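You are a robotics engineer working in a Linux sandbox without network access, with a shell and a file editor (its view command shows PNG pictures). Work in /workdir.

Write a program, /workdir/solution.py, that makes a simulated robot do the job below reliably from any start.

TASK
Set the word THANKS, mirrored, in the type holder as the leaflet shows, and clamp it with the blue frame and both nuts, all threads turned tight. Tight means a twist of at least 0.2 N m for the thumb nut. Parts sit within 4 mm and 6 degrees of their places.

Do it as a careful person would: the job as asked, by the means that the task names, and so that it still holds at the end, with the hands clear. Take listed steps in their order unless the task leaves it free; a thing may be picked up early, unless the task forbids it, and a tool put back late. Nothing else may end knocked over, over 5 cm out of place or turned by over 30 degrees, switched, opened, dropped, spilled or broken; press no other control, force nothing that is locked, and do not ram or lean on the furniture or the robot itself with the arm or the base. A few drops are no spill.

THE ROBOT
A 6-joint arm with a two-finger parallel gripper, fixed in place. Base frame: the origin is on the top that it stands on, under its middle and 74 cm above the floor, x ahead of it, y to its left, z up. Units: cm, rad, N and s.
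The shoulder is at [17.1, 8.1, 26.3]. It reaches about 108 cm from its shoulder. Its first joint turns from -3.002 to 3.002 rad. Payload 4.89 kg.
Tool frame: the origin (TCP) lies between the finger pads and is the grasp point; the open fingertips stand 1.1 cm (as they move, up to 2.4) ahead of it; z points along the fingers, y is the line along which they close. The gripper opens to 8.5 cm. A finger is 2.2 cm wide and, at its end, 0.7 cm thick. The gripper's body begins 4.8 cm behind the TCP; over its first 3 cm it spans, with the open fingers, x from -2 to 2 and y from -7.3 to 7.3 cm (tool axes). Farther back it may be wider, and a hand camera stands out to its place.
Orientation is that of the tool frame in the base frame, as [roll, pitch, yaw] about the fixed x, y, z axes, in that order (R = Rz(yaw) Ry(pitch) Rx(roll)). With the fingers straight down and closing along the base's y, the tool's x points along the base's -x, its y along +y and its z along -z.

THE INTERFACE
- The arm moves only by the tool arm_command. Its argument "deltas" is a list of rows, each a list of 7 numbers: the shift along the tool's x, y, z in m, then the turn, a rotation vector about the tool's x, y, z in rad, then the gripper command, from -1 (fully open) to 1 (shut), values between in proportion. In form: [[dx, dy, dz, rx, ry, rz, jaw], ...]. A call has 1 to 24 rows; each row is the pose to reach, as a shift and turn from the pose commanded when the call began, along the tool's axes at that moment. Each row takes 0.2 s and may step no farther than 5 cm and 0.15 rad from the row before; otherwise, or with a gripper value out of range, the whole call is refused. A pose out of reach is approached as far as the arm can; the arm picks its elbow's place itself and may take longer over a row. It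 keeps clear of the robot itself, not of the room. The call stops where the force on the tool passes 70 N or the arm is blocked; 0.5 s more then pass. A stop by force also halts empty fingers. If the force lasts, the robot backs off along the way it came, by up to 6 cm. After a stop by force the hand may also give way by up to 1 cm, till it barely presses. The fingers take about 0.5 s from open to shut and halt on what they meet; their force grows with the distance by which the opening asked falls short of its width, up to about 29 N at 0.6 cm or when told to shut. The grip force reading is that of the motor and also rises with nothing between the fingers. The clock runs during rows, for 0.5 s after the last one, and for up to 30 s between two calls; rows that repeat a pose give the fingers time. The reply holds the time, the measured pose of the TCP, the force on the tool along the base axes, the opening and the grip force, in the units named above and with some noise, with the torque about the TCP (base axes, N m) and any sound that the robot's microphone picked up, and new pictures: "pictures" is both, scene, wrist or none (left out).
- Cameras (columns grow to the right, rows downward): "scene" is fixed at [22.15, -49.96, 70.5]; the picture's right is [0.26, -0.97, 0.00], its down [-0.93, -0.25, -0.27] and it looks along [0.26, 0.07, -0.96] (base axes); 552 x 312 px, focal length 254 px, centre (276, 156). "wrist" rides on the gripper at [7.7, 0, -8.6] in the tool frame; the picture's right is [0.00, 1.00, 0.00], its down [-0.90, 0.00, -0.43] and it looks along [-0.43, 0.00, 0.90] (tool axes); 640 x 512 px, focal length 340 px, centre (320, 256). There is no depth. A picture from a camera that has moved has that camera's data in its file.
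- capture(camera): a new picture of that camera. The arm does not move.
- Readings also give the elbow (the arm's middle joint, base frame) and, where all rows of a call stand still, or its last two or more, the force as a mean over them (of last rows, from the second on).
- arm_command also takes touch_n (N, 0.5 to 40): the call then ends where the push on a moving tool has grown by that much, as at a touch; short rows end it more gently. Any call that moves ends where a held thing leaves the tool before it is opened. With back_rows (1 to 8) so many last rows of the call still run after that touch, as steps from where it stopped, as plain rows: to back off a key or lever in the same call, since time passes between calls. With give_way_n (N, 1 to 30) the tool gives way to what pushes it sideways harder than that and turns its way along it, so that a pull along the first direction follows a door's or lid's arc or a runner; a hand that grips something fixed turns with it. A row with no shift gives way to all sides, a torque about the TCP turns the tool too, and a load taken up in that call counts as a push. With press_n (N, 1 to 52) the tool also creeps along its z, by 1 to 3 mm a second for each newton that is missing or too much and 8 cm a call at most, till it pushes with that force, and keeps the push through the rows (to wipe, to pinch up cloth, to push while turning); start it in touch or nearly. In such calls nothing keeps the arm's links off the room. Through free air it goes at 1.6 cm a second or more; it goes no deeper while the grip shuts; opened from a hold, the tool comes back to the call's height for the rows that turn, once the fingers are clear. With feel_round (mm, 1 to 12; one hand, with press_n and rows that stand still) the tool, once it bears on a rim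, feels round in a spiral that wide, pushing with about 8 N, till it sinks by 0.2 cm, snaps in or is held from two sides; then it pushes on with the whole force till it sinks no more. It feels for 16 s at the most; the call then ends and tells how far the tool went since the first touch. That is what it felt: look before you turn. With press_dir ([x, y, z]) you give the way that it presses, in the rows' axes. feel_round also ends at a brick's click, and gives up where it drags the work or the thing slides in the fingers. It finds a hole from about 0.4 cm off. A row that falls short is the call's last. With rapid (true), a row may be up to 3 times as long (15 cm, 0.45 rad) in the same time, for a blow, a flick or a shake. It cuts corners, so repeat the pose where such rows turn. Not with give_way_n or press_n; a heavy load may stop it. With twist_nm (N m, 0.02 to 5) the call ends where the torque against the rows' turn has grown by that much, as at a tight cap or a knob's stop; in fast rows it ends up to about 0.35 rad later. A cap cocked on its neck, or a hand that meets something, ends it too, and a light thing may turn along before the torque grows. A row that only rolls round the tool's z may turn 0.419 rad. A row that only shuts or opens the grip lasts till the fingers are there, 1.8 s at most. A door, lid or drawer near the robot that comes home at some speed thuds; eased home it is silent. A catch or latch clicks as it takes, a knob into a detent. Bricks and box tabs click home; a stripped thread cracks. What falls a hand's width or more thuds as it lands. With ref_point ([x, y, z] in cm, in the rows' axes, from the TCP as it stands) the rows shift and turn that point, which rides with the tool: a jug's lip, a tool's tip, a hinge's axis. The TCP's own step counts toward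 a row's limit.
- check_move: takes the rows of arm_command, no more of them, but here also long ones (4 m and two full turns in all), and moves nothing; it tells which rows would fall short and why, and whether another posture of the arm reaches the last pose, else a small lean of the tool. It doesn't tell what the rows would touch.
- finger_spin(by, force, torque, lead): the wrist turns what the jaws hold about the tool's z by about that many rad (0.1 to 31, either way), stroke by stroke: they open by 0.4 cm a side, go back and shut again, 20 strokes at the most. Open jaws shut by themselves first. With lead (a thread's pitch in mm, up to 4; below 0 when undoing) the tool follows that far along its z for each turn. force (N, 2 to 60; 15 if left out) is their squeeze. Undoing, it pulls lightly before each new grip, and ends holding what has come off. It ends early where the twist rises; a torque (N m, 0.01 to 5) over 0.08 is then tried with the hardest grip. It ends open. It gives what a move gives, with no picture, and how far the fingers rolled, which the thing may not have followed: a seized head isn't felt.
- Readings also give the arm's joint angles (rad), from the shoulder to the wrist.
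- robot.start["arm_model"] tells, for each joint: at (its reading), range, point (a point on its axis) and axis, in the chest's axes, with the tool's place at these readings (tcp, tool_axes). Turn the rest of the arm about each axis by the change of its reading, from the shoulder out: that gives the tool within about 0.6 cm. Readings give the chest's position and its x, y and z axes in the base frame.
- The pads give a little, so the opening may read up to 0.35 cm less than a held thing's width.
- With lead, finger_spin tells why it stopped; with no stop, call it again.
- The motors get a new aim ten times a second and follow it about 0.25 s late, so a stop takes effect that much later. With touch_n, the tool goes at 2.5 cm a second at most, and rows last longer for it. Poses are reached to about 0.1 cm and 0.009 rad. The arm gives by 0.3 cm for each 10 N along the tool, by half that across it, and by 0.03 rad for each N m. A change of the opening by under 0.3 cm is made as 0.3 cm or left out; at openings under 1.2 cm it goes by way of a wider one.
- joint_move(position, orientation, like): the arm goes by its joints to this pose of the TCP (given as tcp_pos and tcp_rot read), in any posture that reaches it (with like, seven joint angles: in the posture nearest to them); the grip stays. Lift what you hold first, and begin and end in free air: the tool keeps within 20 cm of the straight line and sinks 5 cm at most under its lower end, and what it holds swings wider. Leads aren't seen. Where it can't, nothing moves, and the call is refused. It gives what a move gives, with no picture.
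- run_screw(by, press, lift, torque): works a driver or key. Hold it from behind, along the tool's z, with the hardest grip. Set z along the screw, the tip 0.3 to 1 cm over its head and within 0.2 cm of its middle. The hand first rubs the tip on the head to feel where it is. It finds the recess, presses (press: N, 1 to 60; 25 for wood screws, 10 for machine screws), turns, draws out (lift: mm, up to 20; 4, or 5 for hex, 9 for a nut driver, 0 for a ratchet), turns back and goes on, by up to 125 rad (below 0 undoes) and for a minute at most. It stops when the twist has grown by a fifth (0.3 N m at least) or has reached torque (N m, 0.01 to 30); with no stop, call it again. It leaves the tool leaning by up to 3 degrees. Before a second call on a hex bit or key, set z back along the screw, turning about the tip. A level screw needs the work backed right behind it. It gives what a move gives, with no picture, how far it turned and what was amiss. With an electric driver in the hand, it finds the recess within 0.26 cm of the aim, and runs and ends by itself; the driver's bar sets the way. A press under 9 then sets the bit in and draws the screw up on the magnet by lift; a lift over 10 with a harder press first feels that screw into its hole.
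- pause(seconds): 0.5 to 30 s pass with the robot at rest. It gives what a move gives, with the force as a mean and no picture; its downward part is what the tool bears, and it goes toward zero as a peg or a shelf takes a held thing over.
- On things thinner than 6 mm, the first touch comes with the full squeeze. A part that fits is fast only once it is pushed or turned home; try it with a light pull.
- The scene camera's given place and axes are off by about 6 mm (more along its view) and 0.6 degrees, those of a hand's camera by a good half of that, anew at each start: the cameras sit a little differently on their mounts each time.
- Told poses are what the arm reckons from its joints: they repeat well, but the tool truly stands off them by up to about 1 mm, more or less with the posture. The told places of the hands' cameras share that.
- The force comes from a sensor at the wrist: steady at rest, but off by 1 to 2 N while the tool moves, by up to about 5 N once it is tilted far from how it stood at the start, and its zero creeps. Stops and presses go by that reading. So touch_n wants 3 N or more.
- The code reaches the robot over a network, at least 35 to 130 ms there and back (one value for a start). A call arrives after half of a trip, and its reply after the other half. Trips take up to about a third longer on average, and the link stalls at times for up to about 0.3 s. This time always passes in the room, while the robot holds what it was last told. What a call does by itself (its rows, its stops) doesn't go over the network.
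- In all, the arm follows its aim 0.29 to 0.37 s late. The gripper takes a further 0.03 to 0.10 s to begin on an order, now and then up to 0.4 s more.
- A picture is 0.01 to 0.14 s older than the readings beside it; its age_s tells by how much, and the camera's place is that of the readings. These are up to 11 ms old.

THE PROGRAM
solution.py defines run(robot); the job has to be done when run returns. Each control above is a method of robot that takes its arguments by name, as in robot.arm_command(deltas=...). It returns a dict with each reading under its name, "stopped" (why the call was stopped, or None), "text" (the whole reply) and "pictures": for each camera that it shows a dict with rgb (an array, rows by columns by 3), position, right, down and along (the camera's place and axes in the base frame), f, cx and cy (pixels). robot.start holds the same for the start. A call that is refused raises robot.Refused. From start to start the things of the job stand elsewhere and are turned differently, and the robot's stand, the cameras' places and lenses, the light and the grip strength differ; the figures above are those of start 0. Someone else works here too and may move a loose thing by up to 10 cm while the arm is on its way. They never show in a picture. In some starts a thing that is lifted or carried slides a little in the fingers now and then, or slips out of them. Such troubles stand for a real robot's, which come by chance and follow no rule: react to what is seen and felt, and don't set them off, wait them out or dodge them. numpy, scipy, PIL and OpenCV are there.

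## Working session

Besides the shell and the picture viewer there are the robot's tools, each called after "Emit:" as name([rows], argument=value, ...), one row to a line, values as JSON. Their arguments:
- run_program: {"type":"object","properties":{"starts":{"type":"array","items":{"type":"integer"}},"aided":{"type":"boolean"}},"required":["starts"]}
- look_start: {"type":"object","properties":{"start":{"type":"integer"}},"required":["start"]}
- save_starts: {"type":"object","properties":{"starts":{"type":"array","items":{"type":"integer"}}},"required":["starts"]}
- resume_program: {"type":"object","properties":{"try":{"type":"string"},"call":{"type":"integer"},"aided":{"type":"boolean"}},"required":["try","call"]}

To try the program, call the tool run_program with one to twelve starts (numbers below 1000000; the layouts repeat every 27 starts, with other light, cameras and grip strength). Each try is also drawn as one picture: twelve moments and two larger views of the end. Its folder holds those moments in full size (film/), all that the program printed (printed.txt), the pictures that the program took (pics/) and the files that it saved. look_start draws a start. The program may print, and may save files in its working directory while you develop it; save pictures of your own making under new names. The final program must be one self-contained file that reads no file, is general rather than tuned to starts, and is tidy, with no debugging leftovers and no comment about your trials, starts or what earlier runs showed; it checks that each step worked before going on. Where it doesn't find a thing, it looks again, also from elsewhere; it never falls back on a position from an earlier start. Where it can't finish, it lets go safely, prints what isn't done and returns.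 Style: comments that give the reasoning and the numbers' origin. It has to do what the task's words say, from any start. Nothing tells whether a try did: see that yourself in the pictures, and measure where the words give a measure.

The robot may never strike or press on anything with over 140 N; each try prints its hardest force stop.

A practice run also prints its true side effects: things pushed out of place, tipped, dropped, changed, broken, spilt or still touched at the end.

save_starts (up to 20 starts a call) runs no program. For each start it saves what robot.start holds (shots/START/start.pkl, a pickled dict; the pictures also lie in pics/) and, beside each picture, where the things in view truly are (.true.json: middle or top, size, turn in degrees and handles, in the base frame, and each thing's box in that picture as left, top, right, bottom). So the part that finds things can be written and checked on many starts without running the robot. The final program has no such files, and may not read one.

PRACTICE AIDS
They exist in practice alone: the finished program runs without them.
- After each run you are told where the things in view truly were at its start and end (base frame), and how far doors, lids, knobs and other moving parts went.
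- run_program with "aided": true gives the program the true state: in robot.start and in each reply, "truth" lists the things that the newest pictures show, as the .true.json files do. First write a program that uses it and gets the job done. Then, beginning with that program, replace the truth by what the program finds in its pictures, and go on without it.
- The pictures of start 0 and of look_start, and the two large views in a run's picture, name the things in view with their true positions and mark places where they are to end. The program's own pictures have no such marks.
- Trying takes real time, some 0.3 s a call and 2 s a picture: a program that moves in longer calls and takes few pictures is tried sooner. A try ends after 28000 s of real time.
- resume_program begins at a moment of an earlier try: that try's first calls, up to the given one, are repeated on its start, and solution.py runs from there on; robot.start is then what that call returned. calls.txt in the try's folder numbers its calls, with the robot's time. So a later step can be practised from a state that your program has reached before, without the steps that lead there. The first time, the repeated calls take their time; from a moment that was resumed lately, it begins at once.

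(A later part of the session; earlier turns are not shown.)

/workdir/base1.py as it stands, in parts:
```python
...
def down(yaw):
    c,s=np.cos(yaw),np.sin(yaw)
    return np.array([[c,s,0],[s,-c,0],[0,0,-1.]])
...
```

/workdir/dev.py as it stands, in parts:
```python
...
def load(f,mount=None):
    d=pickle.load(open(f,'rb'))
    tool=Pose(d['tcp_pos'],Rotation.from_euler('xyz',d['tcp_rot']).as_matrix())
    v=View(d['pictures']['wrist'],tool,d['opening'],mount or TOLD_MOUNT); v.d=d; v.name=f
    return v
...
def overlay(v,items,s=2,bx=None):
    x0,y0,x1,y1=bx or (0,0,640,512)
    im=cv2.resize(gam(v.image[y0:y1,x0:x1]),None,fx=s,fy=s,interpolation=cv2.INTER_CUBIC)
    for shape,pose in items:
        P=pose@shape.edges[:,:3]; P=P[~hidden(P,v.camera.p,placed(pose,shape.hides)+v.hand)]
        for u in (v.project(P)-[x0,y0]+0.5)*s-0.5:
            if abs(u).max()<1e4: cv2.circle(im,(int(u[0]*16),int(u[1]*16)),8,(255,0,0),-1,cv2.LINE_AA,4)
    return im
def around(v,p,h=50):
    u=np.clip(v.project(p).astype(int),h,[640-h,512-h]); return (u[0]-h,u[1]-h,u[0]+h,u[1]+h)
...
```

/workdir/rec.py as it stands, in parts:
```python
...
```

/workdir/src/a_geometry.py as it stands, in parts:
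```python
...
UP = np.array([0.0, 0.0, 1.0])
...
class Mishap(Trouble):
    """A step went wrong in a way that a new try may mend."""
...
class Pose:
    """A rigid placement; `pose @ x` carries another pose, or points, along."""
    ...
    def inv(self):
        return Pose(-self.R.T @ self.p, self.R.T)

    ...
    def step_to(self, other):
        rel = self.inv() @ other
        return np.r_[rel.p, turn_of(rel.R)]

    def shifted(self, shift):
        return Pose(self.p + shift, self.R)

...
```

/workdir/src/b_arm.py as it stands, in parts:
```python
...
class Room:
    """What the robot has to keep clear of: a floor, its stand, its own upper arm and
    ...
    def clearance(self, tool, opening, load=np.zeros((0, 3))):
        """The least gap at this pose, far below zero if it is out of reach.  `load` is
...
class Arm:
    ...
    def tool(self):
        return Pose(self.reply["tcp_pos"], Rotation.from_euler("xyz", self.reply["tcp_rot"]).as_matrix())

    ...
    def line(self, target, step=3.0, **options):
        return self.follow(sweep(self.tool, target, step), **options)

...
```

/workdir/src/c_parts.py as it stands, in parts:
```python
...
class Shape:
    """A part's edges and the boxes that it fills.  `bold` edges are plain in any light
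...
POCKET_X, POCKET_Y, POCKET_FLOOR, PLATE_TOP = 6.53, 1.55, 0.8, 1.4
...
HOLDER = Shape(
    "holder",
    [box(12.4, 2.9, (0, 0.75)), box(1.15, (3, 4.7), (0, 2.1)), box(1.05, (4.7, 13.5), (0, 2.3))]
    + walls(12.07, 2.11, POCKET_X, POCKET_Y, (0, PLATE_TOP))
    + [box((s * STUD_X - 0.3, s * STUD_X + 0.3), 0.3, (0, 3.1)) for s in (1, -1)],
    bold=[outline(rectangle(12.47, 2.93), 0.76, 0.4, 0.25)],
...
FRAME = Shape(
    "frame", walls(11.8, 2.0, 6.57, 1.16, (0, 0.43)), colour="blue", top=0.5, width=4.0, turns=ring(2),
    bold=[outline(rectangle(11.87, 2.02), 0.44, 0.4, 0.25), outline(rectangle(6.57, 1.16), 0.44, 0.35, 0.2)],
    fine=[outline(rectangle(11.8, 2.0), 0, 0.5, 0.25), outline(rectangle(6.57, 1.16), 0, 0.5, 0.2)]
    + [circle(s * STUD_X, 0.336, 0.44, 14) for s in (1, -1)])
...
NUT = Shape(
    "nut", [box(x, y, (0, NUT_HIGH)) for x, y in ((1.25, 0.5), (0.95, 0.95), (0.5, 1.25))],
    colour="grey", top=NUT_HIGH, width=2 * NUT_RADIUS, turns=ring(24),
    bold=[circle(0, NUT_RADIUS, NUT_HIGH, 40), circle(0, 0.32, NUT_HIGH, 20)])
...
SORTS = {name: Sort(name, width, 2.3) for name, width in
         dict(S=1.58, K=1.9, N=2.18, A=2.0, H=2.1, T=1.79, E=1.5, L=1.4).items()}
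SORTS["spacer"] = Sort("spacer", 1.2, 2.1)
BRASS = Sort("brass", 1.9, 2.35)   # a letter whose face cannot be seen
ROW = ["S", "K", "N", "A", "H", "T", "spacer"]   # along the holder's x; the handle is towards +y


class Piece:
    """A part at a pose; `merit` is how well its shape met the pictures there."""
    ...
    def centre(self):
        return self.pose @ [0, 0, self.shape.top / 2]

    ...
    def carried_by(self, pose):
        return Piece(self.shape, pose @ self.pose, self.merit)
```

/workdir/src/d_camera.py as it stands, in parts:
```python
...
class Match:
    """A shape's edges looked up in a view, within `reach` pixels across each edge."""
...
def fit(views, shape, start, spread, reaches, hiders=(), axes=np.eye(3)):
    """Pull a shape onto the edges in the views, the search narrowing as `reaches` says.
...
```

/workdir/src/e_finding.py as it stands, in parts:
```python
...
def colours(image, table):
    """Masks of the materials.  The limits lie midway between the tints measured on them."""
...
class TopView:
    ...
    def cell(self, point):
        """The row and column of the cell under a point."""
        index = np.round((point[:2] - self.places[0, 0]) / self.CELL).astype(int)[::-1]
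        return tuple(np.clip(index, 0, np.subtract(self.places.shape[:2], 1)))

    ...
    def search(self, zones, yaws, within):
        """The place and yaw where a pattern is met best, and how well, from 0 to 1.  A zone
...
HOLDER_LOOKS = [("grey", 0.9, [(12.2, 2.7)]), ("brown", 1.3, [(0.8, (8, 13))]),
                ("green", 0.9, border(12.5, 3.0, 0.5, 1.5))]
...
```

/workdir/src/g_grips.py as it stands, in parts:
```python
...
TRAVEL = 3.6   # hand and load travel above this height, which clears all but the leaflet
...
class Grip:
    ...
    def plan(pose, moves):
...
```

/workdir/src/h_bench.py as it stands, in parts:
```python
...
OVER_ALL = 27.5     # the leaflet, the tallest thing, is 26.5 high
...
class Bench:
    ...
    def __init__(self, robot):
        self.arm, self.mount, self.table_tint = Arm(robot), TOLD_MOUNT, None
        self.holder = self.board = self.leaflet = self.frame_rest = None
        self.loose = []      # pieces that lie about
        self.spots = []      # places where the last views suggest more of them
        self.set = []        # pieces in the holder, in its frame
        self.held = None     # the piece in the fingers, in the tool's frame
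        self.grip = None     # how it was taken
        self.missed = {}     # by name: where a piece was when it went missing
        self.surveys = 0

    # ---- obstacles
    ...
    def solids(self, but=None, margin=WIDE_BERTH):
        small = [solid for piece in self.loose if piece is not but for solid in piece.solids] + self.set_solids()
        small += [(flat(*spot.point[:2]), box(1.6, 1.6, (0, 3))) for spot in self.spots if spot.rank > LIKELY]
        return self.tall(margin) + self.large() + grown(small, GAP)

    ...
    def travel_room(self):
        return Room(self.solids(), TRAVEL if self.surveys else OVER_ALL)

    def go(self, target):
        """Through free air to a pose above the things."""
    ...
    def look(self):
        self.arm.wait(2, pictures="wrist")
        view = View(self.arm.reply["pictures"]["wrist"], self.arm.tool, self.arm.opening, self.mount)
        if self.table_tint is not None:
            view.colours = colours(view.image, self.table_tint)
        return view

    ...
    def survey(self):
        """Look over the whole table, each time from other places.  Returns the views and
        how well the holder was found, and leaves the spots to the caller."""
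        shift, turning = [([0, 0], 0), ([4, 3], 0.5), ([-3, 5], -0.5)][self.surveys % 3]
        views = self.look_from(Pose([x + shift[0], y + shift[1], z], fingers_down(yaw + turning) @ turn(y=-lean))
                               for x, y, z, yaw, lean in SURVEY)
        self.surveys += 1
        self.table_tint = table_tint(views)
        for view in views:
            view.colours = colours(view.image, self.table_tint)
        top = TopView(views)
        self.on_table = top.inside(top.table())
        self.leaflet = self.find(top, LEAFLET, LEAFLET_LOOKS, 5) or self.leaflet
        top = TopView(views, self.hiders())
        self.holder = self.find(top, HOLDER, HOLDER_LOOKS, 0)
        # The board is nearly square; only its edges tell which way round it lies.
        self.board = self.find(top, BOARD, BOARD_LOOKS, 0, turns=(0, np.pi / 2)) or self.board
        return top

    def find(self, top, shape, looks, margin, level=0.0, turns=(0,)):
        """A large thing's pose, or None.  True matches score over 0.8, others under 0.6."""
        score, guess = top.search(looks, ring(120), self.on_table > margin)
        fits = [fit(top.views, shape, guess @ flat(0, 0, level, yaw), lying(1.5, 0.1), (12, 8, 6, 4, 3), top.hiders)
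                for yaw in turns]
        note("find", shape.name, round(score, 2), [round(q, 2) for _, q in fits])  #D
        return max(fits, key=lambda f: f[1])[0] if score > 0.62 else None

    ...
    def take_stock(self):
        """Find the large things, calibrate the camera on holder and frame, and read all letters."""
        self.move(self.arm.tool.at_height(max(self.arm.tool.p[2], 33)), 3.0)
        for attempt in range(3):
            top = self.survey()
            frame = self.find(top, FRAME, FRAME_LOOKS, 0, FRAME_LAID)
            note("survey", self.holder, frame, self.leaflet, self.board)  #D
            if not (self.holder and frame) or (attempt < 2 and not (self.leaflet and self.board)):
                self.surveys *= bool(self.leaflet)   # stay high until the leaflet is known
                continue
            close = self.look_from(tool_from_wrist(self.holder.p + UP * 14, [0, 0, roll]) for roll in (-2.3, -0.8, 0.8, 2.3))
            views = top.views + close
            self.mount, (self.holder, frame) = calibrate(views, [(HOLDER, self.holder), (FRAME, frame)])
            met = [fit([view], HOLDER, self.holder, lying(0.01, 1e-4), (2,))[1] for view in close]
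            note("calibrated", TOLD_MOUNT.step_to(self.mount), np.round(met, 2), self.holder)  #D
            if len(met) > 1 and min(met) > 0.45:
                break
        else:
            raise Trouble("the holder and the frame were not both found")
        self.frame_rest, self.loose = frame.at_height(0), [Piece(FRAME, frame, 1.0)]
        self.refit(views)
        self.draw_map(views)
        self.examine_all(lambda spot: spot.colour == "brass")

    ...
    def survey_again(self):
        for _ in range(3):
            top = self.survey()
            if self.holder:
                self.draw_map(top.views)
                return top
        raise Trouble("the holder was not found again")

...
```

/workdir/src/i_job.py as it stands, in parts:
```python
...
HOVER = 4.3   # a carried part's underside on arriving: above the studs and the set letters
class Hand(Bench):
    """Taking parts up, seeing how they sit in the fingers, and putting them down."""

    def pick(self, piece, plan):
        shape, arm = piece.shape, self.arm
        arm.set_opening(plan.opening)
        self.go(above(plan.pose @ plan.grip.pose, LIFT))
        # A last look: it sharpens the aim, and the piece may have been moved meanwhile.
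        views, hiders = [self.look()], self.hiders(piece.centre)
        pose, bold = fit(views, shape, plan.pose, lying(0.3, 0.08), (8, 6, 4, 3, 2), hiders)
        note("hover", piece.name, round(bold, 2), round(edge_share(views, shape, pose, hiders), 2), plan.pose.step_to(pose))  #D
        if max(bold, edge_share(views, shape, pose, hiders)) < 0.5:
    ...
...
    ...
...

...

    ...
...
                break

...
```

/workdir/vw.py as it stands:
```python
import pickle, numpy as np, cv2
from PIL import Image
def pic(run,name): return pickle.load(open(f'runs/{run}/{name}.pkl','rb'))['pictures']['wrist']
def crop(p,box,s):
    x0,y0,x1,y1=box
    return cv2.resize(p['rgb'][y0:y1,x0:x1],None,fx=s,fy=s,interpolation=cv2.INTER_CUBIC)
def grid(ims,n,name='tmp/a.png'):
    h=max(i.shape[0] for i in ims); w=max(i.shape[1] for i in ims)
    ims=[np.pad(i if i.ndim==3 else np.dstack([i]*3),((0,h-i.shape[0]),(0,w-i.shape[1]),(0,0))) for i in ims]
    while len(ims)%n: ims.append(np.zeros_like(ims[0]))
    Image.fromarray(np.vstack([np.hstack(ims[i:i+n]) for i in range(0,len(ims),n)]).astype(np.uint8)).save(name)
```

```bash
            self.move(above(tool, LIFT), 1.5)
            self.miss(piece, "could not be gripped")
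        self.loose.remove(piece)
        self.held, self.grip = Piece(shape, arm.tool.inv() @ pose), plan.grip
        self.move(above(tool, LIFT), 1.2)

    def aim(self, pose):
        """The tool's pose that brings the held part to this one."""
        return pose @ self.held.pose.inv()

    def let_go(self, lift=LIFT):
        """Open a little and draw back.  Returns the piece where it was left."""
        piece, self.held = self.held.carried_by(self.arm.tool), None
        self.arm.set_opening(self.arm.opening + 1.1)
        self.move(above(self.arm.tool, lift), 1.2)
        return piece

    def put_down(self, stop):
        self.go(above(self.aim(stop), LIFT))
        if not self.move(above(self.aim(stop), 0.5), 0.5, touch_n=4):
            self.move(self.aim(stop).shifted(-0.5 * UP), 0.12, touch_n=4)
        shape = self.held.shape
        note("put down", stop.step_to(self.arm.tool @ self.held.pose))  #D
        self.loose.append(Piece(shape, stop, 1.0))
        self.let_go()

    def put_aside(self):
        """Put the held piece down on a free place, the frame back on its rest."""
        shape, room = self.held.shape, self.travel_room()
        if shape is FRAME:
            stops = [self.frame_rest @ flat(0, 0, FRAME_LAID, yaw) for yaw in FRAME.turns]
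        else:
            rest = min(resting_poses(shape), key=lambda rest: slant(self.aim(rest)))
            stops = [flat(*place, 0, yaw) @ rest for place in self.free_places() for yaw in ring(8)]
        stops = [stop for stop in stops if room.clearance(above(self.aim(stop), LIFT), self.arm.opening) > 0.3]
        if not stops:
            raise Trouble(f"there is no place to put the {shape.name} down")
        self.put_down(min(stops, key=lambda stop: norm(self.arm.tool.step_to(self.aim(stop)) * [1, 1, 1, 3, 3, 3])))

    def fetch(self, shape, seat):
        """Take a part in a grip by which it can be set at `seat`, in the holder's frame.
        One that lies badly, or at the edge of reach, is first put down in a better place."""
        for _ in range(5):
            piece = self.locate(shape)
            self.examine_all(lambda spot: norm(spot.point - piece.centre) < 6.5 and shape is not FRAME)
            piece, plan = self.known(shape) or piece, None
            for margin in (WIDE_BERTH, 0.5):
                over_seat = Room(self.tall(margin))
                setting = [grip for grip in setting_grips(shape) if all(
                    over_seat.clearance(above(self.holder @ seat @ grip.pose, d), grip.width) > 0.3 for d in (0, 4))]
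                plan = plan or plan_grip(piece, setting, Room(self.solids(piece, margin)), self.free_places(), self.crowding)
            if not plan:
                self.miss(piece, "lies where the fingers cannot get at it")
            note("plan", piece, "slant", round(np.degrees(slant(plan.pose @ plan.grip.pose))), plan.grip.width, plan.opening, plan.stop)  #D
            self.pick(piece, plan)
            if not plan.stop:
                return
            self.put_down(plan.stop)
        raise Mishap(f"the {shape.name} did not come to stand well")

    def see_held(self, view):
        """Measure the held part.  Flat pads leave it free only to slide and to pitch between them."""
        shape, tool = self.held.shape, view.tool
        spread, hiders = np.array([0.3, 0.1, 0.15, 0.02, 0.1, 0.02]), self.set_solids()

        def tried(step):
            about = tool @ Pose(self.held.centre)
            guess = about.nudged(step) @ about.inv() @ tool @ self.held.pose
            return Piece(shape, *fit([view], shape, guess, spread, (6, 4, 3, 2), hiders, tool.R))

        seen = tried(np.zeros(6))
        if seen.merit < 0.7:
            slides = itertools.product((-0.6, -0.3, 0, 0.3, 0.6), [0], (0, 0.4, 0.8), [0], (-0.2, 0, 0.2), [0])
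            seen = best_of([seen] + [tried(np.array(step)) for step in slides])
        taken = tool @ self.grip.pose.inv()
        slid = taken.step_to(seen.pose)
        note("held", shape.name, round(seen.merit, 2), slid)  #D
        if seen.merit < 0.45 or norm(slid[:3]) > 0.8 or norm(slid[3:]) > deg(7):
            raise Mishap(f"the {shape.name} has shifted in the fingers")
        if shape is not FRAME and norm(slid[3:]) < deg(2.5):   # on a small part, this much is noise
            seen = Piece(shape, *fit([view], shape, Pose(seen.pose.p, taken.R), spread * [1, 1, 1, 1e-3, 1e-3, 1e-3],
                                     (4, 3, 2), hiders, tool.R))
        self.held = seen.carried_by(tool.inv())
        if isinstance(shape, Sort) and (seen.pose.inv() @ tool @ [0, 0, 1.5])[0] - 1.1 < -shape.half:
            raise Mishap(f"the fingers stand out beside the {shape.name}")

    def see_holder(self, view, more=()):
        """Measure the holder in the same picture; it is loose and may have been shifted."""
        hiders = self.set_solids() + list(more)
        if self.held:
            hiders += self.held.carried_by(view.tool).solids
        pose, met = fit([view], HOLDER, self.holder, lying(0.3, 0.02), (8, 6, 4, 3, 2), hiders)
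        note("holder", round(met, 2), self.holder.step_to(pose)[[0, 1, 5]] * [1, 1, 57.3])  #D
        self.holder_sure = met > 0.45
        if not self.holder_sure:
            raise Mishap("the holder is no longer where it was seen")
        self.holder = pose


# ---------------------------------------------------------------- the job

TWIST = 0.35   # N m: well over the 0.2 that counts as tight, and well under what the pads hold
PITCH = 1.0    # mm, the studs' M6 thread


class Job(Hand):
    holder_sure = True

    def at(self, x, z, y=0.0):
        """The tool's pose that brings the held part to this place in the holder's frame."""
        return self.aim(self.holder @ Pose([x, y, z]))

    def where(self):
        """The held part's place in the holder's frame."""
        return (self.holder.inv() @ self.arm.tool @ self.held.pose).p

    def line_up(self, x, z, see_part=True):
        """Bring the held part over its place, by pictures that show it together with the holder."""
        for _ in range(4):
            if self.move(self.at(x, z), 0.6, touch_n=5):
                self.move(self.at(x, HOVER), 1.0)
                raise Mishap(f"the {self.held.name} met something above its place")
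            view = self.look()
            if see_part:
                self.see_held(view)
            self.see_holder(view)
            if norm(self.where() - [x, 0, z]) < 0.2:
                break
        self.arm.settle(self.at(x, z))

    def lower(self, x, seat, y=0.0):
        """Go down till the part bears on something.  Tells whether that is its seat."""
        self.move(self.at(x, seat - 0.4, y), 0.1, touch_n=4)
        note("lowered", self.where() - [x, y, seat], self.arm.reply["force"])  #D
        return self.where()[2] < seat + 0.2

    def close_up(self, x, z):
        """Slide the held part towards the S till the row is tight, which it should be at x."""
        for push in (3, 5):
            self.move(self.at(x - 0.3, z), 0.05, touch_n=push)
            note("closed up", self.where() - [x, 0, z], self.arm.reply["force"])  #D
            if self.where()[0] < x + 0.12:
                break

    def leave(self, place):
        """Let the held part go and see that it has stayed at its place."""
        piece = self.let_go(3.5)
        view = self.look()
        self.see_holder(view, piece.solids)
        pose, met = fit([view], piece.shape, self.holder @ place, lying(0.2, 0.02), (6, 4, 3, 2), self.set_solids())
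        off = (self.holder @ place).step_to(pose)
        note("left", piece.name, round(met, 2), off)  #D
        if met < 0.4 or norm(off[:2]) > 0.4:
            self.miss(piece, "does not sit in its place")
        self.set.append(Piece(piece.shape, self.holder.inv() @ pose))

    def set_sort(self, sort):
        """The pocket is 0.3 longer than the row.  Each letter goes down beside its place and
        is slid up to the others, so that all of this play is left for the spacer."""
        x = -POCKET_X + sum(2 * piece.shape.half for piece in self.set) + sort.half
        self.fetch(sort, Pose([x, 0, POCKET_FLOOR]))
        is_letter = bool(sort.face)
        if not is_letter:   # black on steel shows badly, so it is measured over the table
            room = self.travel_room()
            self.go(max((self.at(x, HOVER, y) for y in (-6, 6)), key=lambda tool: room.clearance(tool, 2.2)))
            self.see_held(self.look())
        self.go(self.at(x + 0.5, HOVER))
        self.line_up(x + 0.5, HOVER, is_letter)
        for _ in range(3):
            self.line_up(x + 0.4, PLATE_TOP + 0.3, is_letter)
            down_at = x + 0.4
            if not is_letter:   # feel for the T, and halve the play
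                self.close_up(x, PLATE_TOP + 0.2)
                down_at = self.where()[0] + 0.15
                self.arm.settle(self.at(down_at, PLATE_TOP + 0.2))
            if self.lower(down_at, POCKET_FLOOR):
                if is_letter:
                    self.close_up(x, self.where()[2] + 0.04)
                return self.leave(Pose([x if is_letter else x + 0.15, 0, POCKET_FLOOR]))
            self.move(self.arm.tool.shifted(UP * 0.4), 0.4)
        self.move(self.at(x + 0.4, HOVER), 1.0)
        raise Mishap(f"the {sort.name} did not go into the pocket")

    def set_frame(self):
        """The window has 0.06 of play round the letters; if it catches, try a little aside."""
        self.fetch(FRAME, Pose([0, 0, FRAME_SEAT]))
        self.go(self.at(0, HOVER + 0.3))
        self.line_up(0, HOVER + 0.3)
        for x, y in ((0, 0), (0, 0.06), (0, -0.06), (0.07, 0), (-0.07, 0)):
            self.line_up(0, 3.65)
            self.arm.settle(self.at(x, 3.65, y))
            if self.lower(x, FRAME_SEAT, y):
                return self.leave(Pose([0, 0, FRAME_SEAT]))
            self.move(self.at(x, 3.65, y), 0.4)
        self.move(self.at(0, HOVER + 0.3), 1.0)
        raise Mishap("the frame did not go over the letters")

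    def spin(self):
        """Turn the nut between the fingers till it is tight; the thread is about six turns long."""
        self.held = None
        for _ in range(5):
            self.arm.spin(31.0, TWIST, PITCH)
            note("spin", self.arm.tool.p, self.arm.reply["text"][-150:].replace("\n", "; "))  #D
            if self.arm.reply["stopped"]:
                break
        tight = "twist" in (self.arm.reply["stopped"] or "")
        self.move(above(self.arm.tool, 4.0), 1.2)
        return tight

    def set_nut(self, x):
        self.fetch(NUT, Pose([x, 0, NUT_SEAT]))
        self.go(self.at(x, HOVER))
        self.line_up(x, HOVER)
        for _ in range(4):
            self.line_up(x, STUD_TOP + 0.3)
            if self.lower(x, NUT_START + 0.15):
                break
            self.move(self.at(x, STUD_TOP + 0.3), 0.4)
        else:
            self.move(self.at(x, HOVER), 1.0)
            raise Mishap("the nut did not go on its stud")
        self.set.append(Piece(NUT, Pose([x, 0, NUT_SEAT])))
        self.spin()

    def tighten(self, x):
        """See that a nut is down on the frame, and try it once more with the full twist."""
        room, place = self.travel_room(), Pose([x, 0, NUT_SEAT])
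        grips = [grip for grip in setting_grips(NUT)[:4] if room.clearance(above(self.holder @ place @ grip.pose, 4), 4) > 0]
        grip = min(grips, key=lambda grip: abs(Posture(self.holder @ place @ grip.pose).wrist[2]))
        self.arm.set_opening(3.9)
        self.go(above(self.holder @ place @ grip.pose, 4))
        view = self.look()
        self.see_holder(view)
        pose, met = fit([view], NUT, self.holder @ place, [0.05, 0.05, 0.4, 1e-4, 1e-4, 1e-4], (10, 8, 6, 4, 3, 2))
        note("nut", round(met, 2), (self.holder @ place).step_to(pose))  #D
        if met < 0.5:
            raise Trouble("a nut is not on its stud")
        if self.move(pose @ grip.pose, 0.6, touch_n=7):
            self.move(above(pose @ grip.pose, 4), 1.2)
            raise Mishap("the fingers met something beside a nut")
        self.arm.settle(pose @ grip.pose)
        if not self.spin() or pose.p[2] > NUT_SEAT + 0.25:
            raise Mishap("a nut is not yet tight on the frame")

    def attempt(self, step, *arguments):
        """Do a step; after a mishap, put things in order and begin it anew."""
        for _ in range(10):
            try:
                if self.held:
                    self.put_aside()
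                if not self.holder_sure:
                    self.survey_again()
                    self.holder_sure = True
                return step(*arguments)
            except Mishap as mishap:
                print(f"Trying again: {mishap}.")
                last = mishap
        raise Trouble(last)

    def withdraw(self):
        """Leave nothing in the fingers, and take the hand up and away."""
        try:
            if self.held:
                self.put_aside()
        except Trouble:
            if self.held:
                self.arm.line(self.arm.tool.at_height(0), 0.3, touch_n=4)
                self.let_go()
        if self.holder:
            self.look_at(self.holder.p, 1, 20)


def run(robot):
    job = Job(robot)
    steps = [("finding the parts", job.take_stock)]
    steps += [(f"setting the {name}", job.set_sort, SORTS[name]) for name in ROW]
    steps += [("laying the frame on", job.set_frame)]
    steps += [(f"screwing on the nut by the {name}", job.set_nut, x) for name, x in STUDS]
    steps += [(f"tightening the nut by the {name}", job.tighten, x) for name, x in STUDS]
    try:
        while steps:
            note("STEP", steps[0][0], job.arm.reply["t"])  #D
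            job.attempt(*steps[0][1:])
            steps.pop(0)
        print("THANKS is set and clamped, and both nuts are tight.")
    except (Trouble, robot.Refused) as trouble:
        print(f"Stopped, because {trouble}.  Not done: {', '.join(step[0] for step in steps)}.")
    try:
        job.withdraw()
    except (Trouble, robot.Refused) as trouble:
        print(f"The hand could not be taken away, because {trouble}.")
EOF
python3 - <<'EOF'
s=open('/workdir/src/c_parts.py').read()
s=s.replace("NUT_RADIUS, NUT_HIGH = 1.29, 1.3\n","NUT_RADIUS, NUT_HIGH = 1.29, 1.3\nNUT_START, NUT_SEAT = 2.53, 1.95   # its underside where the thread begins, and on the frame\n")
s=s.replace("STUD_X, STUD_TOP = 10.45, 3.2\n",'STUD_X, STUD_TOP = 10.45, 3.2\nSTUDS = [("S", -STUD_X), ("spacer", STUD_X)]\n')
open('/workdir/src/c_parts.py','w').write(s)
s=open('/workdir/src/b_arm.py').read()
a=s.index('    def force(self):')
s=s[:a]+'''    def spin(self, angle, twist, pitch):
        """Run a nut along its thread; the fingers are left open."""
        self.reply = self.robot.finger_spin(by=angle, torque=twist, lead=pitch)
        self.jaw = 1 - 2 * self.opening / WIDE


'''
open('/workdir/src/b_arm.py','w').write(s)
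EOF
cat > rec.py <<'EOF'


# ---- development recorder
import pickle as _pk
_R=[None]
def _fmt(a):
    if isinstance(a,Piece): return '%s@%s m%.2f'%(a.name,_fmt(a.pose),a.merit)
    if isinstance(a,Pose): return '(%.1f,%.1f,%.2f y%.0f t%.0f)'%(*a.p,np.degrees(a.yaw),np.degrees(a.tilt))
    if isinstance(a,np.ndarray):
        if a.shape==(6,): a=a*[1,1,1,57.3,57.3,57.3]
        return '['+' '.join('%.2f'%x for x in a)+']'
    return str(a)
_log=open('notes.txt','w')
def note(*a):
    _log.write('%d '%_R[0].n+' '.join(_fmt(x) for x in a)+'\n'); _log.flush()
_print=print
def print(*a):
    note('PRINT',*a); _print(*a)
class _Rec:
    def __init__(s,r): s.r=r; s.n=0; s.start=r.start; s.Refused=r.Refused
    def __getattr__(s,name):
        f=getattr(s.r,name)
        def g(**kw):
            out=f(**kw); s.n+=1
            if out.get('stopped') and 'as was asked' not in out['stopped']: note('STOPPED',out['stopped'],out.get('tcp_pos'),out.get('opening'))
            if out.get('pictures') and 'tcp_pos' in out:
                d=dict(out); j=_J[0]; d['mount']=(j.mount.p,j.mount.R); d['tint']=j.table_tint
                d['holder']=j.holder and (j.holder.p,j.holder.R); d['held']=j.held and (j.held.name,j.held.pose.p,j.held.pose.R)
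                _pk.dump(d,open(f'v{s.n:04d}.pkl','wb'))
            return out
        return g
_J=[None]; _run=run; _init=Job.__init__
def _i(self,robot): _init(self,robot); _J[0]=self
Job.__init__=_i
def run(robot):
    _R[0]=_Rec(robot)
    try: _run(_R[0])
    except Exception:
        import traceback; note('CRASH',traceback.format_exc()); raise
EOF
cat > build.sh <<'EOF'
#!/bin/bash
cd /workdir
if [ "$1" = final ]; then cat src/*.py | grep -v '#D$' > solution.py; else cat src/*.py rec.py > solution.py; fi
python3 -c "import ast;ast.parse(open('solution.py').read())"; python3 -m pyflakes solution.py 2>/dev/null | head; wc -l solution.py
EOF
chmod +x build.sh; ./build.sh; sed -i 's/^exec(compile(src/note=lambda *a:None\nexec(compile(src/' dev.py; python3 - <<'EOF'
exec(open('/workdir/dev.py').read())
for k,(sh,tu) in enumerate([([0, 0], 0), ([4, 3], 0.5), ([-3, 5], -0.5)]):
    print([round(Room([],OVER_ALL).clearance(Pose([x+sh[0],y+sh[1],z],fingers_down(yaw+tu)@turn(y=-lean)),WIDE),1) for x,y,z,yaw,lean in SURVEY])
EOF
df -h /workdir | tail -1
```

```text
1803 solution.py
[np.float64(3.1), np.float64(1.4), np.float64(1.4), np.float64(1.4), np.float64(1.4), np.float64(1.1), np.float64(1.1)]
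[np.float64(3.1), np.float64(1.4), np.float64(1.4), np.float64(1.4), np.float64(1.4), np.float64(1.1), np.float64(1.1)]
[np.float64(3.1), np.float64(1.4), np.float64(1.4), np.float64(1.4), np.float64(1.4), np.float64(1.1), np.float64(1.1)]
/dev/vda        252G  2.1G   80G   3% /
```

```bash
cd /workdir && python3 - <<'EOF'
s=open('src/h_bench.py').read()
s=s.replace("        self.surveys = 0\n","        self.surveys, self.lowest, self.holder_sure = 0, OVER_ALL, False\n")
s=s.replace("Room(self.solids(), TRAVEL if self.surveys else OVER_ALL)","Room(self.solids(), self.lowest)")
s=s.replace('''        """Look over the whole table, each time from other places.  Returns the views and
        how well the holder was found, and leaves the spots to the caller."""''','''        """Look over the whole table, each time from other places, and find the large things."""''')
s=s.replace('''        self.holder = self.find(top, HOLDER, HOLDER_LOOKS, 0)
''','''        holder = self.find(top, HOLDER, HOLDER_LOOKS, 0)
        self.holder, self.holder_sure = holder or self.holder, bool(holder)
''')
s=s.replace('''            if not (self.holder and frame) or (attempt < 2 and not (self.leaflet and self.board)):
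                self.surveys *= bool(self.leaflet)   # stay high until the leaflet is known
                continue
''','''            if not (self.holder_sure and frame) or (attempt < 2 and not (self.leaflet and self.board)):
                continue
            self.lowest = TRAVEL
''')
s=s.replace('''            if self.holder:
                self.draw_map''','''            if self.holder_sure:
                self.draw_map''')
s=s.replace('''                piece, self.held = self.held.carried_by(self.arm.tool), None
                self.miss''','''                piece, self.held = self.held.carried_by(self.arm.tool), None
                self.arm.line(self.arm.tool.shifted(UP * 3))
                self.miss''')
open('src/h_bench.py','w').write(s)
s=open('src/i_job.py').read()
s=s.replace('''    holder_sure = True

''','''    """The steps of the leaflet."""

''')
s=s.replace('''                if not self.holder_sure:
                    self.survey_again()
                    self.holder_sure = True
''','''                if self.set or self.loose:
                    if not self.holder_sure:
                        self.survey_again()
''').replace('''                if self.set or self.loose:
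                    if not self.holder_sure:
                        self.survey_again()
''','''                if self.holder and not self.holder_sure:
                    self.survey_again()
''')
open('src/i_job.py','w').write(s)
EOF
./build.sh
```

```text
1803 solution.py
```

Emit:
run_program(starts=[24])

```text
start 24: the program ran to its end; ended at 744 s after 467 calls; force stops 0; side effects: none; picture: runs/011_start24/film.png
truly, at the start (base frame, cm): type holder middle [29.4, -48.9, 1.6], turned 108.0 degrees; brass letter k middle [42.5, -82.3, 2.1], turned 174.0 degrees; brass letter n middle [50.5, -64.5, 1.3], turned -147.0 degrees; brass letter a middle [43.2, -69.2, 2.1], turned 116.0 degrees; brass letter h middle [44.5, -60.1, 1.3], turned 25.0 degrees; brass letter t middle [47.0, -51.2, 1.3], turned 35.0 degrees; steel spacer middle [21.8, -73.6, 1.1], turned 3.0 degrees; clamp frame middle [33.1, -27.3, 1.5], turned 176.0 degrees; thumb nut middle [37.2, -17.2, 0.7], turned 53.0 degrees; thumb nut middle [41.8, -10.5, 0.7], turned -158.0 degrees; leaflet middle [2.3, -51.6, 13.3], turned 81.0 degrees; brass letter l middle [29.1, -75.5, 2.1], turned 90.0 degrees
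truly, at the end (base frame, cm): type holder middle [29.4, -48.9, 1.6], turned 108.0 degrees; brass letter s middle [36.1, -52.7, 2.1], turned 108.0 degrees; brass letter k middle [35.6, -51.0, 2.1], turned 108.0 degrees; brass letter n middle [34.9, -49.1, 2.1], turned -72.0 degrees; brass letter a middle [34.3, -47.1, 2.1], turned 108.0 degrees; brass letter h middle [33.6, -45.1, 2.1], turned 108.0 degrees; brass letter t middle [33.0, -43.3, 2.1], turned 108.0 degrees; steel spacer middle [43.1, -43.6, 1.1], turned -45.0 degrees; clamp frame middle [33.1, -27.3, 1.5], turned 176.0 degrees; thumb nut middle [37.2, -17.2, 0.7], turned 53.0 degrees; thumb nut middle [41.8, -10.5, 0.7], turned -158.0 degrees; frame rest middle [33.1, -27.3, 0.6], turned 176.0 degrees; leaflet middle [2.3, -51.6, 13.3], turned 81.0 degrees; brass letter l middle [29.1, -75.5, 2.1], turned 90.0 degrees; type board middle [35.5, -75.5, 0.6], turned 90.0 degrees; brass letter e middle [41.9, -75.5, 2.1], turned 90.0 degrees
Trying again: the spacer has shifted in the fingers.
Trying again: the spacer has shifted in the fingers.
Trying again: the spacer has shifted in the fingers.
Trying again: the spacer has shifted in the fingers.
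Trying again: the spacer has shifted in the fingers.
Trying again: the spacer has shifted in the fingers.
Trying again: the spacer has shifted in the fingers.
Trying again: the spacer has shifted in the fingers.
Trying again: the spacer has shifted in the fingers.
Trying again: the spacer has shifted in the fingers.
Stopped, because the spacer has shifted in the fingers.  Not done: setting the spacer, laying the frame on, screwing on the nut by the S, screwing on the nut by the spacer, tightening the nut by the S, tightening the nut by the spacer.
```

```bash
cd /workdir && head -110 runs/011_start24/notes.txt | cut -c1-170
```

```text
0 STEP finding the parts 0.0
16 find leaflet 0.97 [0.59]
16 find holder 0.94 [0.69]
16 find board 0.86 [0.33, 0.47]
16 find frame 0.94 [0.69]
16 survey (33.8,-47.0,0.00 y108 t0) (32.6,-27.0,1.20 y175 t0) (10.9,-52.9,0.00 y81 t0) (34.4,-76.1,-0.00 y90 t0)
24 calibrated [-0.04 -0.26 -0.45 0.22 0.47 -0.18] [0.76 0.82 0.80 0.81] (34.4,-47.2,-0.00 y108 t0)
28 examined brass 0.38 T@(47.0,-51.2,-0.00 y34 t0) m0.83
32 examined brass 0.44 H@(44.5,-60.1,-0.00 y24 t0) m0.81
36 examined brass 0.44 N@(50.5,-64.5,-0.00 y32 t0) m0.82
40 examined brass 0.33 A@(43.2,-69.2,0.80 y116 t0) m0.83
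44 examined brass 0.61 E@(41.9,-75.5,0.80 y91 t0) m0.82
48 examined brass 0.67 K@(42.5,-82.3,0.80 y174 t0) m0.83
52 examined brass 0.66 S@(52.7,-84.7,-0.00 y140 t0) m0.79
56 examined brass 0.55 L@(29.1,-75.5,0.80 y89 t0) m0.71
56 STEP setting the S 123.6
56 plan S@(52.7,-84.7,-0.00 y140 t0) m0.79 slant 15 2.2 3.9000000000000004 (28.0,-58.8,0.00 y90 t0)
59 hover S 0.92 0.78 [0.01 0.00 -0.00 -0.00 0.00 -0.35]
66 gripped False 2.21 2.2
71 put down [0.03 -0.01 0.01 -0.11 -0.29 -0.20]
73 plan S@(28.0,-58.8,0.00 y90 t0) m1.00 slant 0 2.2 3.9000000000000004 None
76 hover S 0.94 0.77 [0.01 0.00 -0.00 0.00 0.00 -0.01]
83 gripped False 2.21 2.2
87 held S 0.93 [-0.03 -0.03 -0.13 -0.43 0.11 -0.11]
87 holder 0.85 [0.00 0.02 0.05]
93 held S 0.93 [-0.03 -0.03 -0.15 -0.44 -0.21 -0.21]
93 holder 0.82 [0.02 -0.01 -0.04]
99 lowered [0.01 -0.03 -0.10] [-0.1, -0.6, 0.9]
101 closed up [-0.05 0.03 -0.06] [-0.8, -0.1, 0.1]
104 holder 0.81 [0.01 -0.00 0.02]
104 left S 0.89 [0.03 0.03 -0.00 0.00 0.00 0.33]
104 STEP setting the K 196.2
104 plan K@(42.5,-82.3,0.80 y174 t0) m0.83 slant 0 2.2 3.9000000000000004 None
107 hover K 0.96 0.86 [0.03 0.01 -0.00 -0.00 0.00 -0.26]
114 gripped False 2.21 2.2
118 held K 0.96 [-0.06 -0.02 -0.17 -0.10 -0.00 -0.25]
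118 holder 0.84 [-0.03 0.01 0.00]
120 held K 0.95 [-0.08 -0.03 -0.20 -0.33 -0.09 -0.17]
120 holder 0.87 [0.03 0.02 0.05]
126 held K 0.95 [-0.05 -0.05 -0.16 -0.59 -0.15 -0.03]
126 holder 0.8 [-0.02 -0.04 -0.04]
132 lowered [0.02 0.00 -0.09] [0.0, -0.5, 0.2]
134 closed up [-0.01 -0.04 -0.04] [0.0, 0.3, 0.2]
137 holder 0.78 [0.05 0.00 0.06]
137 left K 0.95 [0.04 -0.02 -0.00 0.00 0.00 -0.12]
137 STEP setting the N 244.3
137 plan N@(50.5,-64.5,-0.00 y32 t0) m0.82 slant 0 2.2 3.9000000000000004 None
140 hover N 0.95 0.76 [0.00 -0.01 -0.00 -0.00 -0.00 0.26]
147 gripped False 2.21 2.2
151 held N 0.93 [-0.03 -0.02 -0.10 -0.03 -0.43 -0.25]
151 holder 0.85 [-0.09 -0.02 -0.03]
157 held N 0.8 [0.02 -0.03 -0.03 -0.20 -0.40 -0.09]
157 holder 0.79 [0.02 0.02 -0.02]
163 lowered [0.00 -0.00 0.08] [-0.2, -0.6, 0.1]
165 closed up [0.12 -0.05 -0.03] [0.2, 0.0, 0.0]
167 closed up [0.11 -0.03 -0.03] [-0.5, 0.2, 0.2]
170 holder 0.79 [-0.01 0.00 -0.09]
170 left N 0.95 [0.10 0.01 0.00 0.00 0.00 -0.02]
170 STEP setting the A 292.4
170 plan A@(43.2,-69.2,0.80 y116 t0) m0.83 slant 0 2.2 3.9000000000000004 None
173 hover A 0.96 0.79 [0.03 -0.02 -0.00 0.00 0.00 0.08]
180 gripped False 2.21 2.2
184 held A 0.96 [-0.03 -0.03 -0.06 -0.19 0.54 0.02]
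184 holder 0.79 [0.01 0.01 0.06]
190 held A 0.92 [-0.01 -0.04 -0.06 -0.45 0.05 0.11]
190 holder 0.73 [-0.03 -0.00 -0.00]
196 lowered [-0.02 0.01 -0.03] [-0.2, -0.6, 0.6]
198 closed up [0.10 -0.03 -0.03] [-0.4, 0.1, 0.3]
201 holder 0.8 [0.03 -0.01 0.00]
201 left A 0.95 [0.11 0.00 -0.00 0.00 0.00 0.09]
201 STEP setting the H 336.2
201 plan H@(44.5,-60.1,-0.00 y24 t0) m0.81 slant 0 2.2 3.9000000000000004 None
204 hover H 0.93 0.83 [0.03 -0.03 -0.00 -0.00 -0.00 0.55]
211 gripped False 2.21 2.2
215 held H 0.92 [-0.08 -0.02 -0.13 -0.21 -0.62 -0.31]
215 holder 0.86 [-0.04 -0.01 0.03]
217 held H 0.91 [-0.10 -0.02 -0.15 -0.18 -0.49 -0.26]
217 holder 0.83 [0.00 0.01 0.02]
223 held H 0.91 [-0.06 -0.02 -0.13 -0.28 -0.93 -0.18]
223 holder 0.84 [-0.02 -0.01 -0.01]
229 lowered [0.06 0.05 -0.07] [0.1, -0.7, 0.4]
231 closed up [0.11 0.03 -0.03] [-0.5, 0.5, 0.2]
234 holder 0.84 [0.01 0.02 -0.04]
234 left H 0.9 [0.14 0.03 -0.00 0.00 0.00 0.18]
234 STEP setting the T 384.3
234 plan T@(47.0,-51.2,-0.00 y34 t0) m0.83 slant 0 2.2 3.9000000000000004 None
237 hover T 0.98 0.79 [-0.02 0.01 -0.00 -0.00 0.00 0.86]
244 gripped False 2.21 2.2
248 held T 0.96 [-0.11 -0.00 -0.05 0.46 -0.10 0.14]
248 holder 0.86 [0.01 -0.01 -0.01]
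254 held T 0.91 [-0.14 -0.02 -0.12 -0.04 -0.93 -0.05]
254 holder 0.82 [-0.03 -0.02 -0.03]
260 lowered [0.01 0.01 -0.10] [0.1, -0.3, 0.5]
262 closed up [0.07 0.02 -0.06] [-0.3, 0.2, -0.4]
265 holder 0.83 [0.01 0.00 0.05]
265 left T 0.98 [0.14 -0.00 -0.00 0.00 0.00 0.19]
265 STEP setting the spacer 430.2
273 examined dark 0.68 spacer@(21.8,-73.6,-0.00 y-177 t0) m0.74
273 plan spacer@(21.8,-73.6,-0.00 y-177 t0) m0.74 slant 0 2.2 3.9000000000000004 None
277 hover spacer 0.68 0.68 [-0.02 -0.04 -0.00 -0.00 -0.00 0.67]
284 gripped False 2.21 2.2
287 held spacer 0.92 [-0.15 0.08 0.10 -0.08 34.14 -0.06]
287 PRINT Trying again: the spacer has shifted in the fingers.
291 put down [-0.06 -0.01 -0.00 0.06 -0.11 -0.19]
293 plan spacer@(43.2,-43.6,0.00 y135 t0) m1.00 slant 0 2.2 3.9000000000000004 None
296 hover spacer 0.55 0.55 [-0.01 -0.06 -0.00 -0.00 0.00 -0.79]
303 gripped False 2.21 2.2
306 held spacer 0.94 [-0.13 -0.09 0.06 0.27 34.07 -0.20]
306 PRINT Trying again: the spacer has shifted in the fingers.
310 put down [-0.07 0.05 -0.01 -0.05 0.17 0.19]
```

```bash
cd /workdir && cat >> dev.py <<'EOF'
def rec(run,n):
    f=f'{run}/v{n:04d}.pkl'; d=pickle.load(open(f,'rb')); v=load(f,Pose(*d['mount']))
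    if d['tint'] is not None: v.colours=colours(v.image,d['tint'])
    v.holder=d['holder'] and Pose(*d['holder']); v.held=None
    if d['held']:
        sh=dict(SORTS,nut=NUT,frame=FRAME)[d['held'][0]]; v.held=Piece(sh,v.tool@Pose(*d['held'][1:]))
    return v
EOF
cat > tmp/q1.py <<'EOF'
exec(open('/workdir/dev.py').read())
ims=[]
for n in (287,306):
    v=rec('runs/011_start24',n); p=v.held
    b=around(v,p.centre,70)
    ims+=[overlay(v,[],4,b),overlay(v,[(p.shape,p.pose)],4,b)]
    q=fit([v],p.shape,p.pose,[0.3,0.1,0.15,0.02,0.1,0.02],(6,4,3,2),(),v.tool.R); print(np.round(p.pose.step_to(q[0]),2),q[1])
    ims.append(overlay(v,[(p.shape,q[0])],4,b))
grid(ims,3)
EOF
python3 tmp/q1.py
```

```text
[-0.22 -0.05 -0.35 -0.   -0.07 -0.  ] 0.6354626647592705
[-0.22  0.01 -0.31  0.   -0.06  0.  ] 0.6345381064567301
```

View /workdir/tmp/a.png

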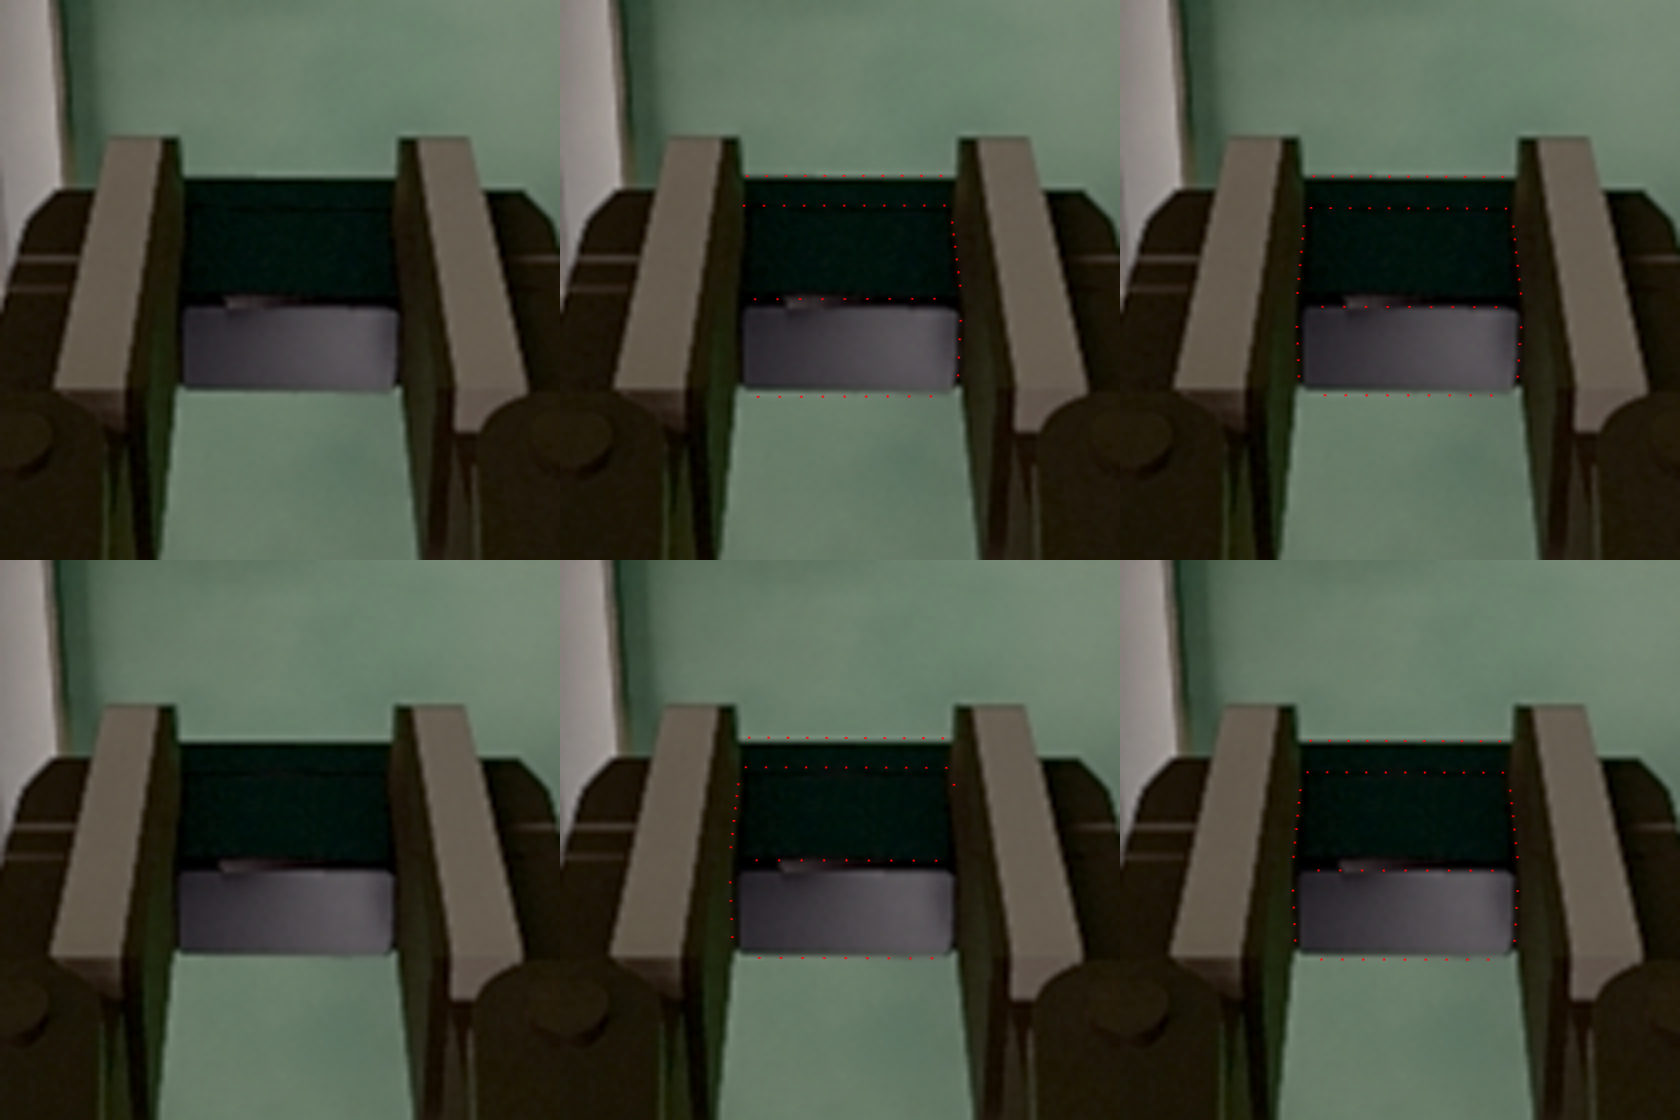

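```bash
cd /workdir && python3 - <<'EOF'
s=open('src/c_parts.py').read()
s=s.replace("dict(S=1.58, K=1.9, N=2.18, A=2.0, H=2.1, T=1.79, E=1.5, L=1.4)","dict(S=1.6, K=1.9, N=2.2, A=2.0, H=2.1, T=1.8, E=1.5, L=1.4)")
open('src/c_parts.py','w').write(s)
s=open('src/i_job.py').read()
s=s.replace('''    def see_holder(self''','''    def check_spacer(self):
        """Of the black spacer in the fingers, the camera sees two sharp edges, and only
        against the table: the near one of its foot and the far one of its top.  They tell
        whether it sits as it was taken."""
        view = self.look()
        piece = self.held.carried_by(view.tool)
        near = np.sign((piece.pose.inv() @ view.camera.p)[0]) * (piece.shape.half - 0.04)   # less the bevel
        misses = []
        for x, z in ((near, 0.04), (-near, piece.shape.top - 0.04)):
            edge = np.array([[x, y, z, 0, 1, 0] for y in np.linspace(-0.7, 0.7, 9)])
            match = Match(view, Shape("edge", [], bold=[edge]), piece.pose, 8)
            misses.append(np.median(match.miss) if match.weight.sum() > 4 else 99)
        note("spacer", np.array(misses))  #D
        # A pixel is 0.04 cm; a pixel more between the edges is 2 degrees of pitch.
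        if max(np.abs(misses)) > 3 or abs(misses[0] - misses[1]) > 2:
            raise Mishap("the spacer has shifted in the fingers")

    def see_holder(self''')
s=s.replace('''        if not is_letter:   # black on steel shows badly, so it is measured over the table
            room = self.travel_room()
            self.go(max((self.at(x, HOVER, y) for y in (-6, 6)), key=lambda tool: room.clearance(tool, 2.2)))
            self.see_held(self.look())
''','''        if not is_letter:
            room = self.travel_room()
            self.go(max((self.at(x, HOVER, y) for y in (-5.5, 5.5)), key=lambda tool: min(room.clearance(tool, 2.2), 0.5)
                        + min(self.floor_room[self.map.cell(tool @ [-3.5, 0, 6])], 2)))
            self.check_spacer()
''')
s=s.replace('''            if not is_letter:   # feel for the T, and halve the play
                self.close_up(x, PLATE_TOP + 0.2)
                down_at = self.where()[0] + 0.15
''','''            if not is_letter:   # feel for the T, and go down along its flank
                self.close_up(x, PLATE_TOP + 0.2)
                down_at = self.where()[0] + 0.05
''')
s=s.replace("x if is_letter else x + 0.15","self.where()[0]")
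s=s.replace("The pocket is 0.3 longer","The pocket is 0.2 longer")
s=s.replace("x = -POCKET_X + sum(","x = ROW_START + sum(")
s=s.replace('''        self.held, self.grip = Piece(shape, arm.tool.inv() @ pose), plan.grip
''','''        self.held, self.grip = Piece(shape, (arm.tool.inv() @ pose).shifted([0, self.midway, 0])), plan.grip
''')
s=s.replace('''        self.held = seen.carried_by(tool.inv())
''','''        self.held = seen.carried_by(tool.inv())
        self.midway += 0.25 * (self.held.centre[1] - self.midway)
''')
s=s.replace('''    """Taking parts up, seeing how they sit in the fingers, and putting them down."""
''','''    """Taking parts up, seeing how they sit in the fingers, and putting them down."""
    midway = 0.0   # the tool's y at which the camera finds the middle between the pads
''')
open('src/i_job.py','w').write(s)
s=open('src/c_parts.py').read()
s=s.replace("# along the holder's x; the handle is towards +y\n","# along the holder's x; the handle is towards +y\nROW_START = -6.5\n")
open('src/c_parts.py','w').write(s)
EOF
./build.sh; cat > show.py <<'EOF'
"""compact summary of a run's notes"""
import sys,re,glob
for run in sorted(sum([glob.glob('/workdir/runs/'+a) for a in sys.argv[1].split(',')],[])):
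    L=[l.rstrip() for l in open(run+'/notes.txt')]
    pat=sys.argv[2] if len(sys.argv)>2 else 'PRINT|STOPPED|CRASH|Error|File '
    print('==',run.split('/')[-1],L[-1].split()[0],'calls')
    for l in L:
        if re.search(pat,l): print('  ',l[:190])
EOF
```

```text
1824 solution.py
```

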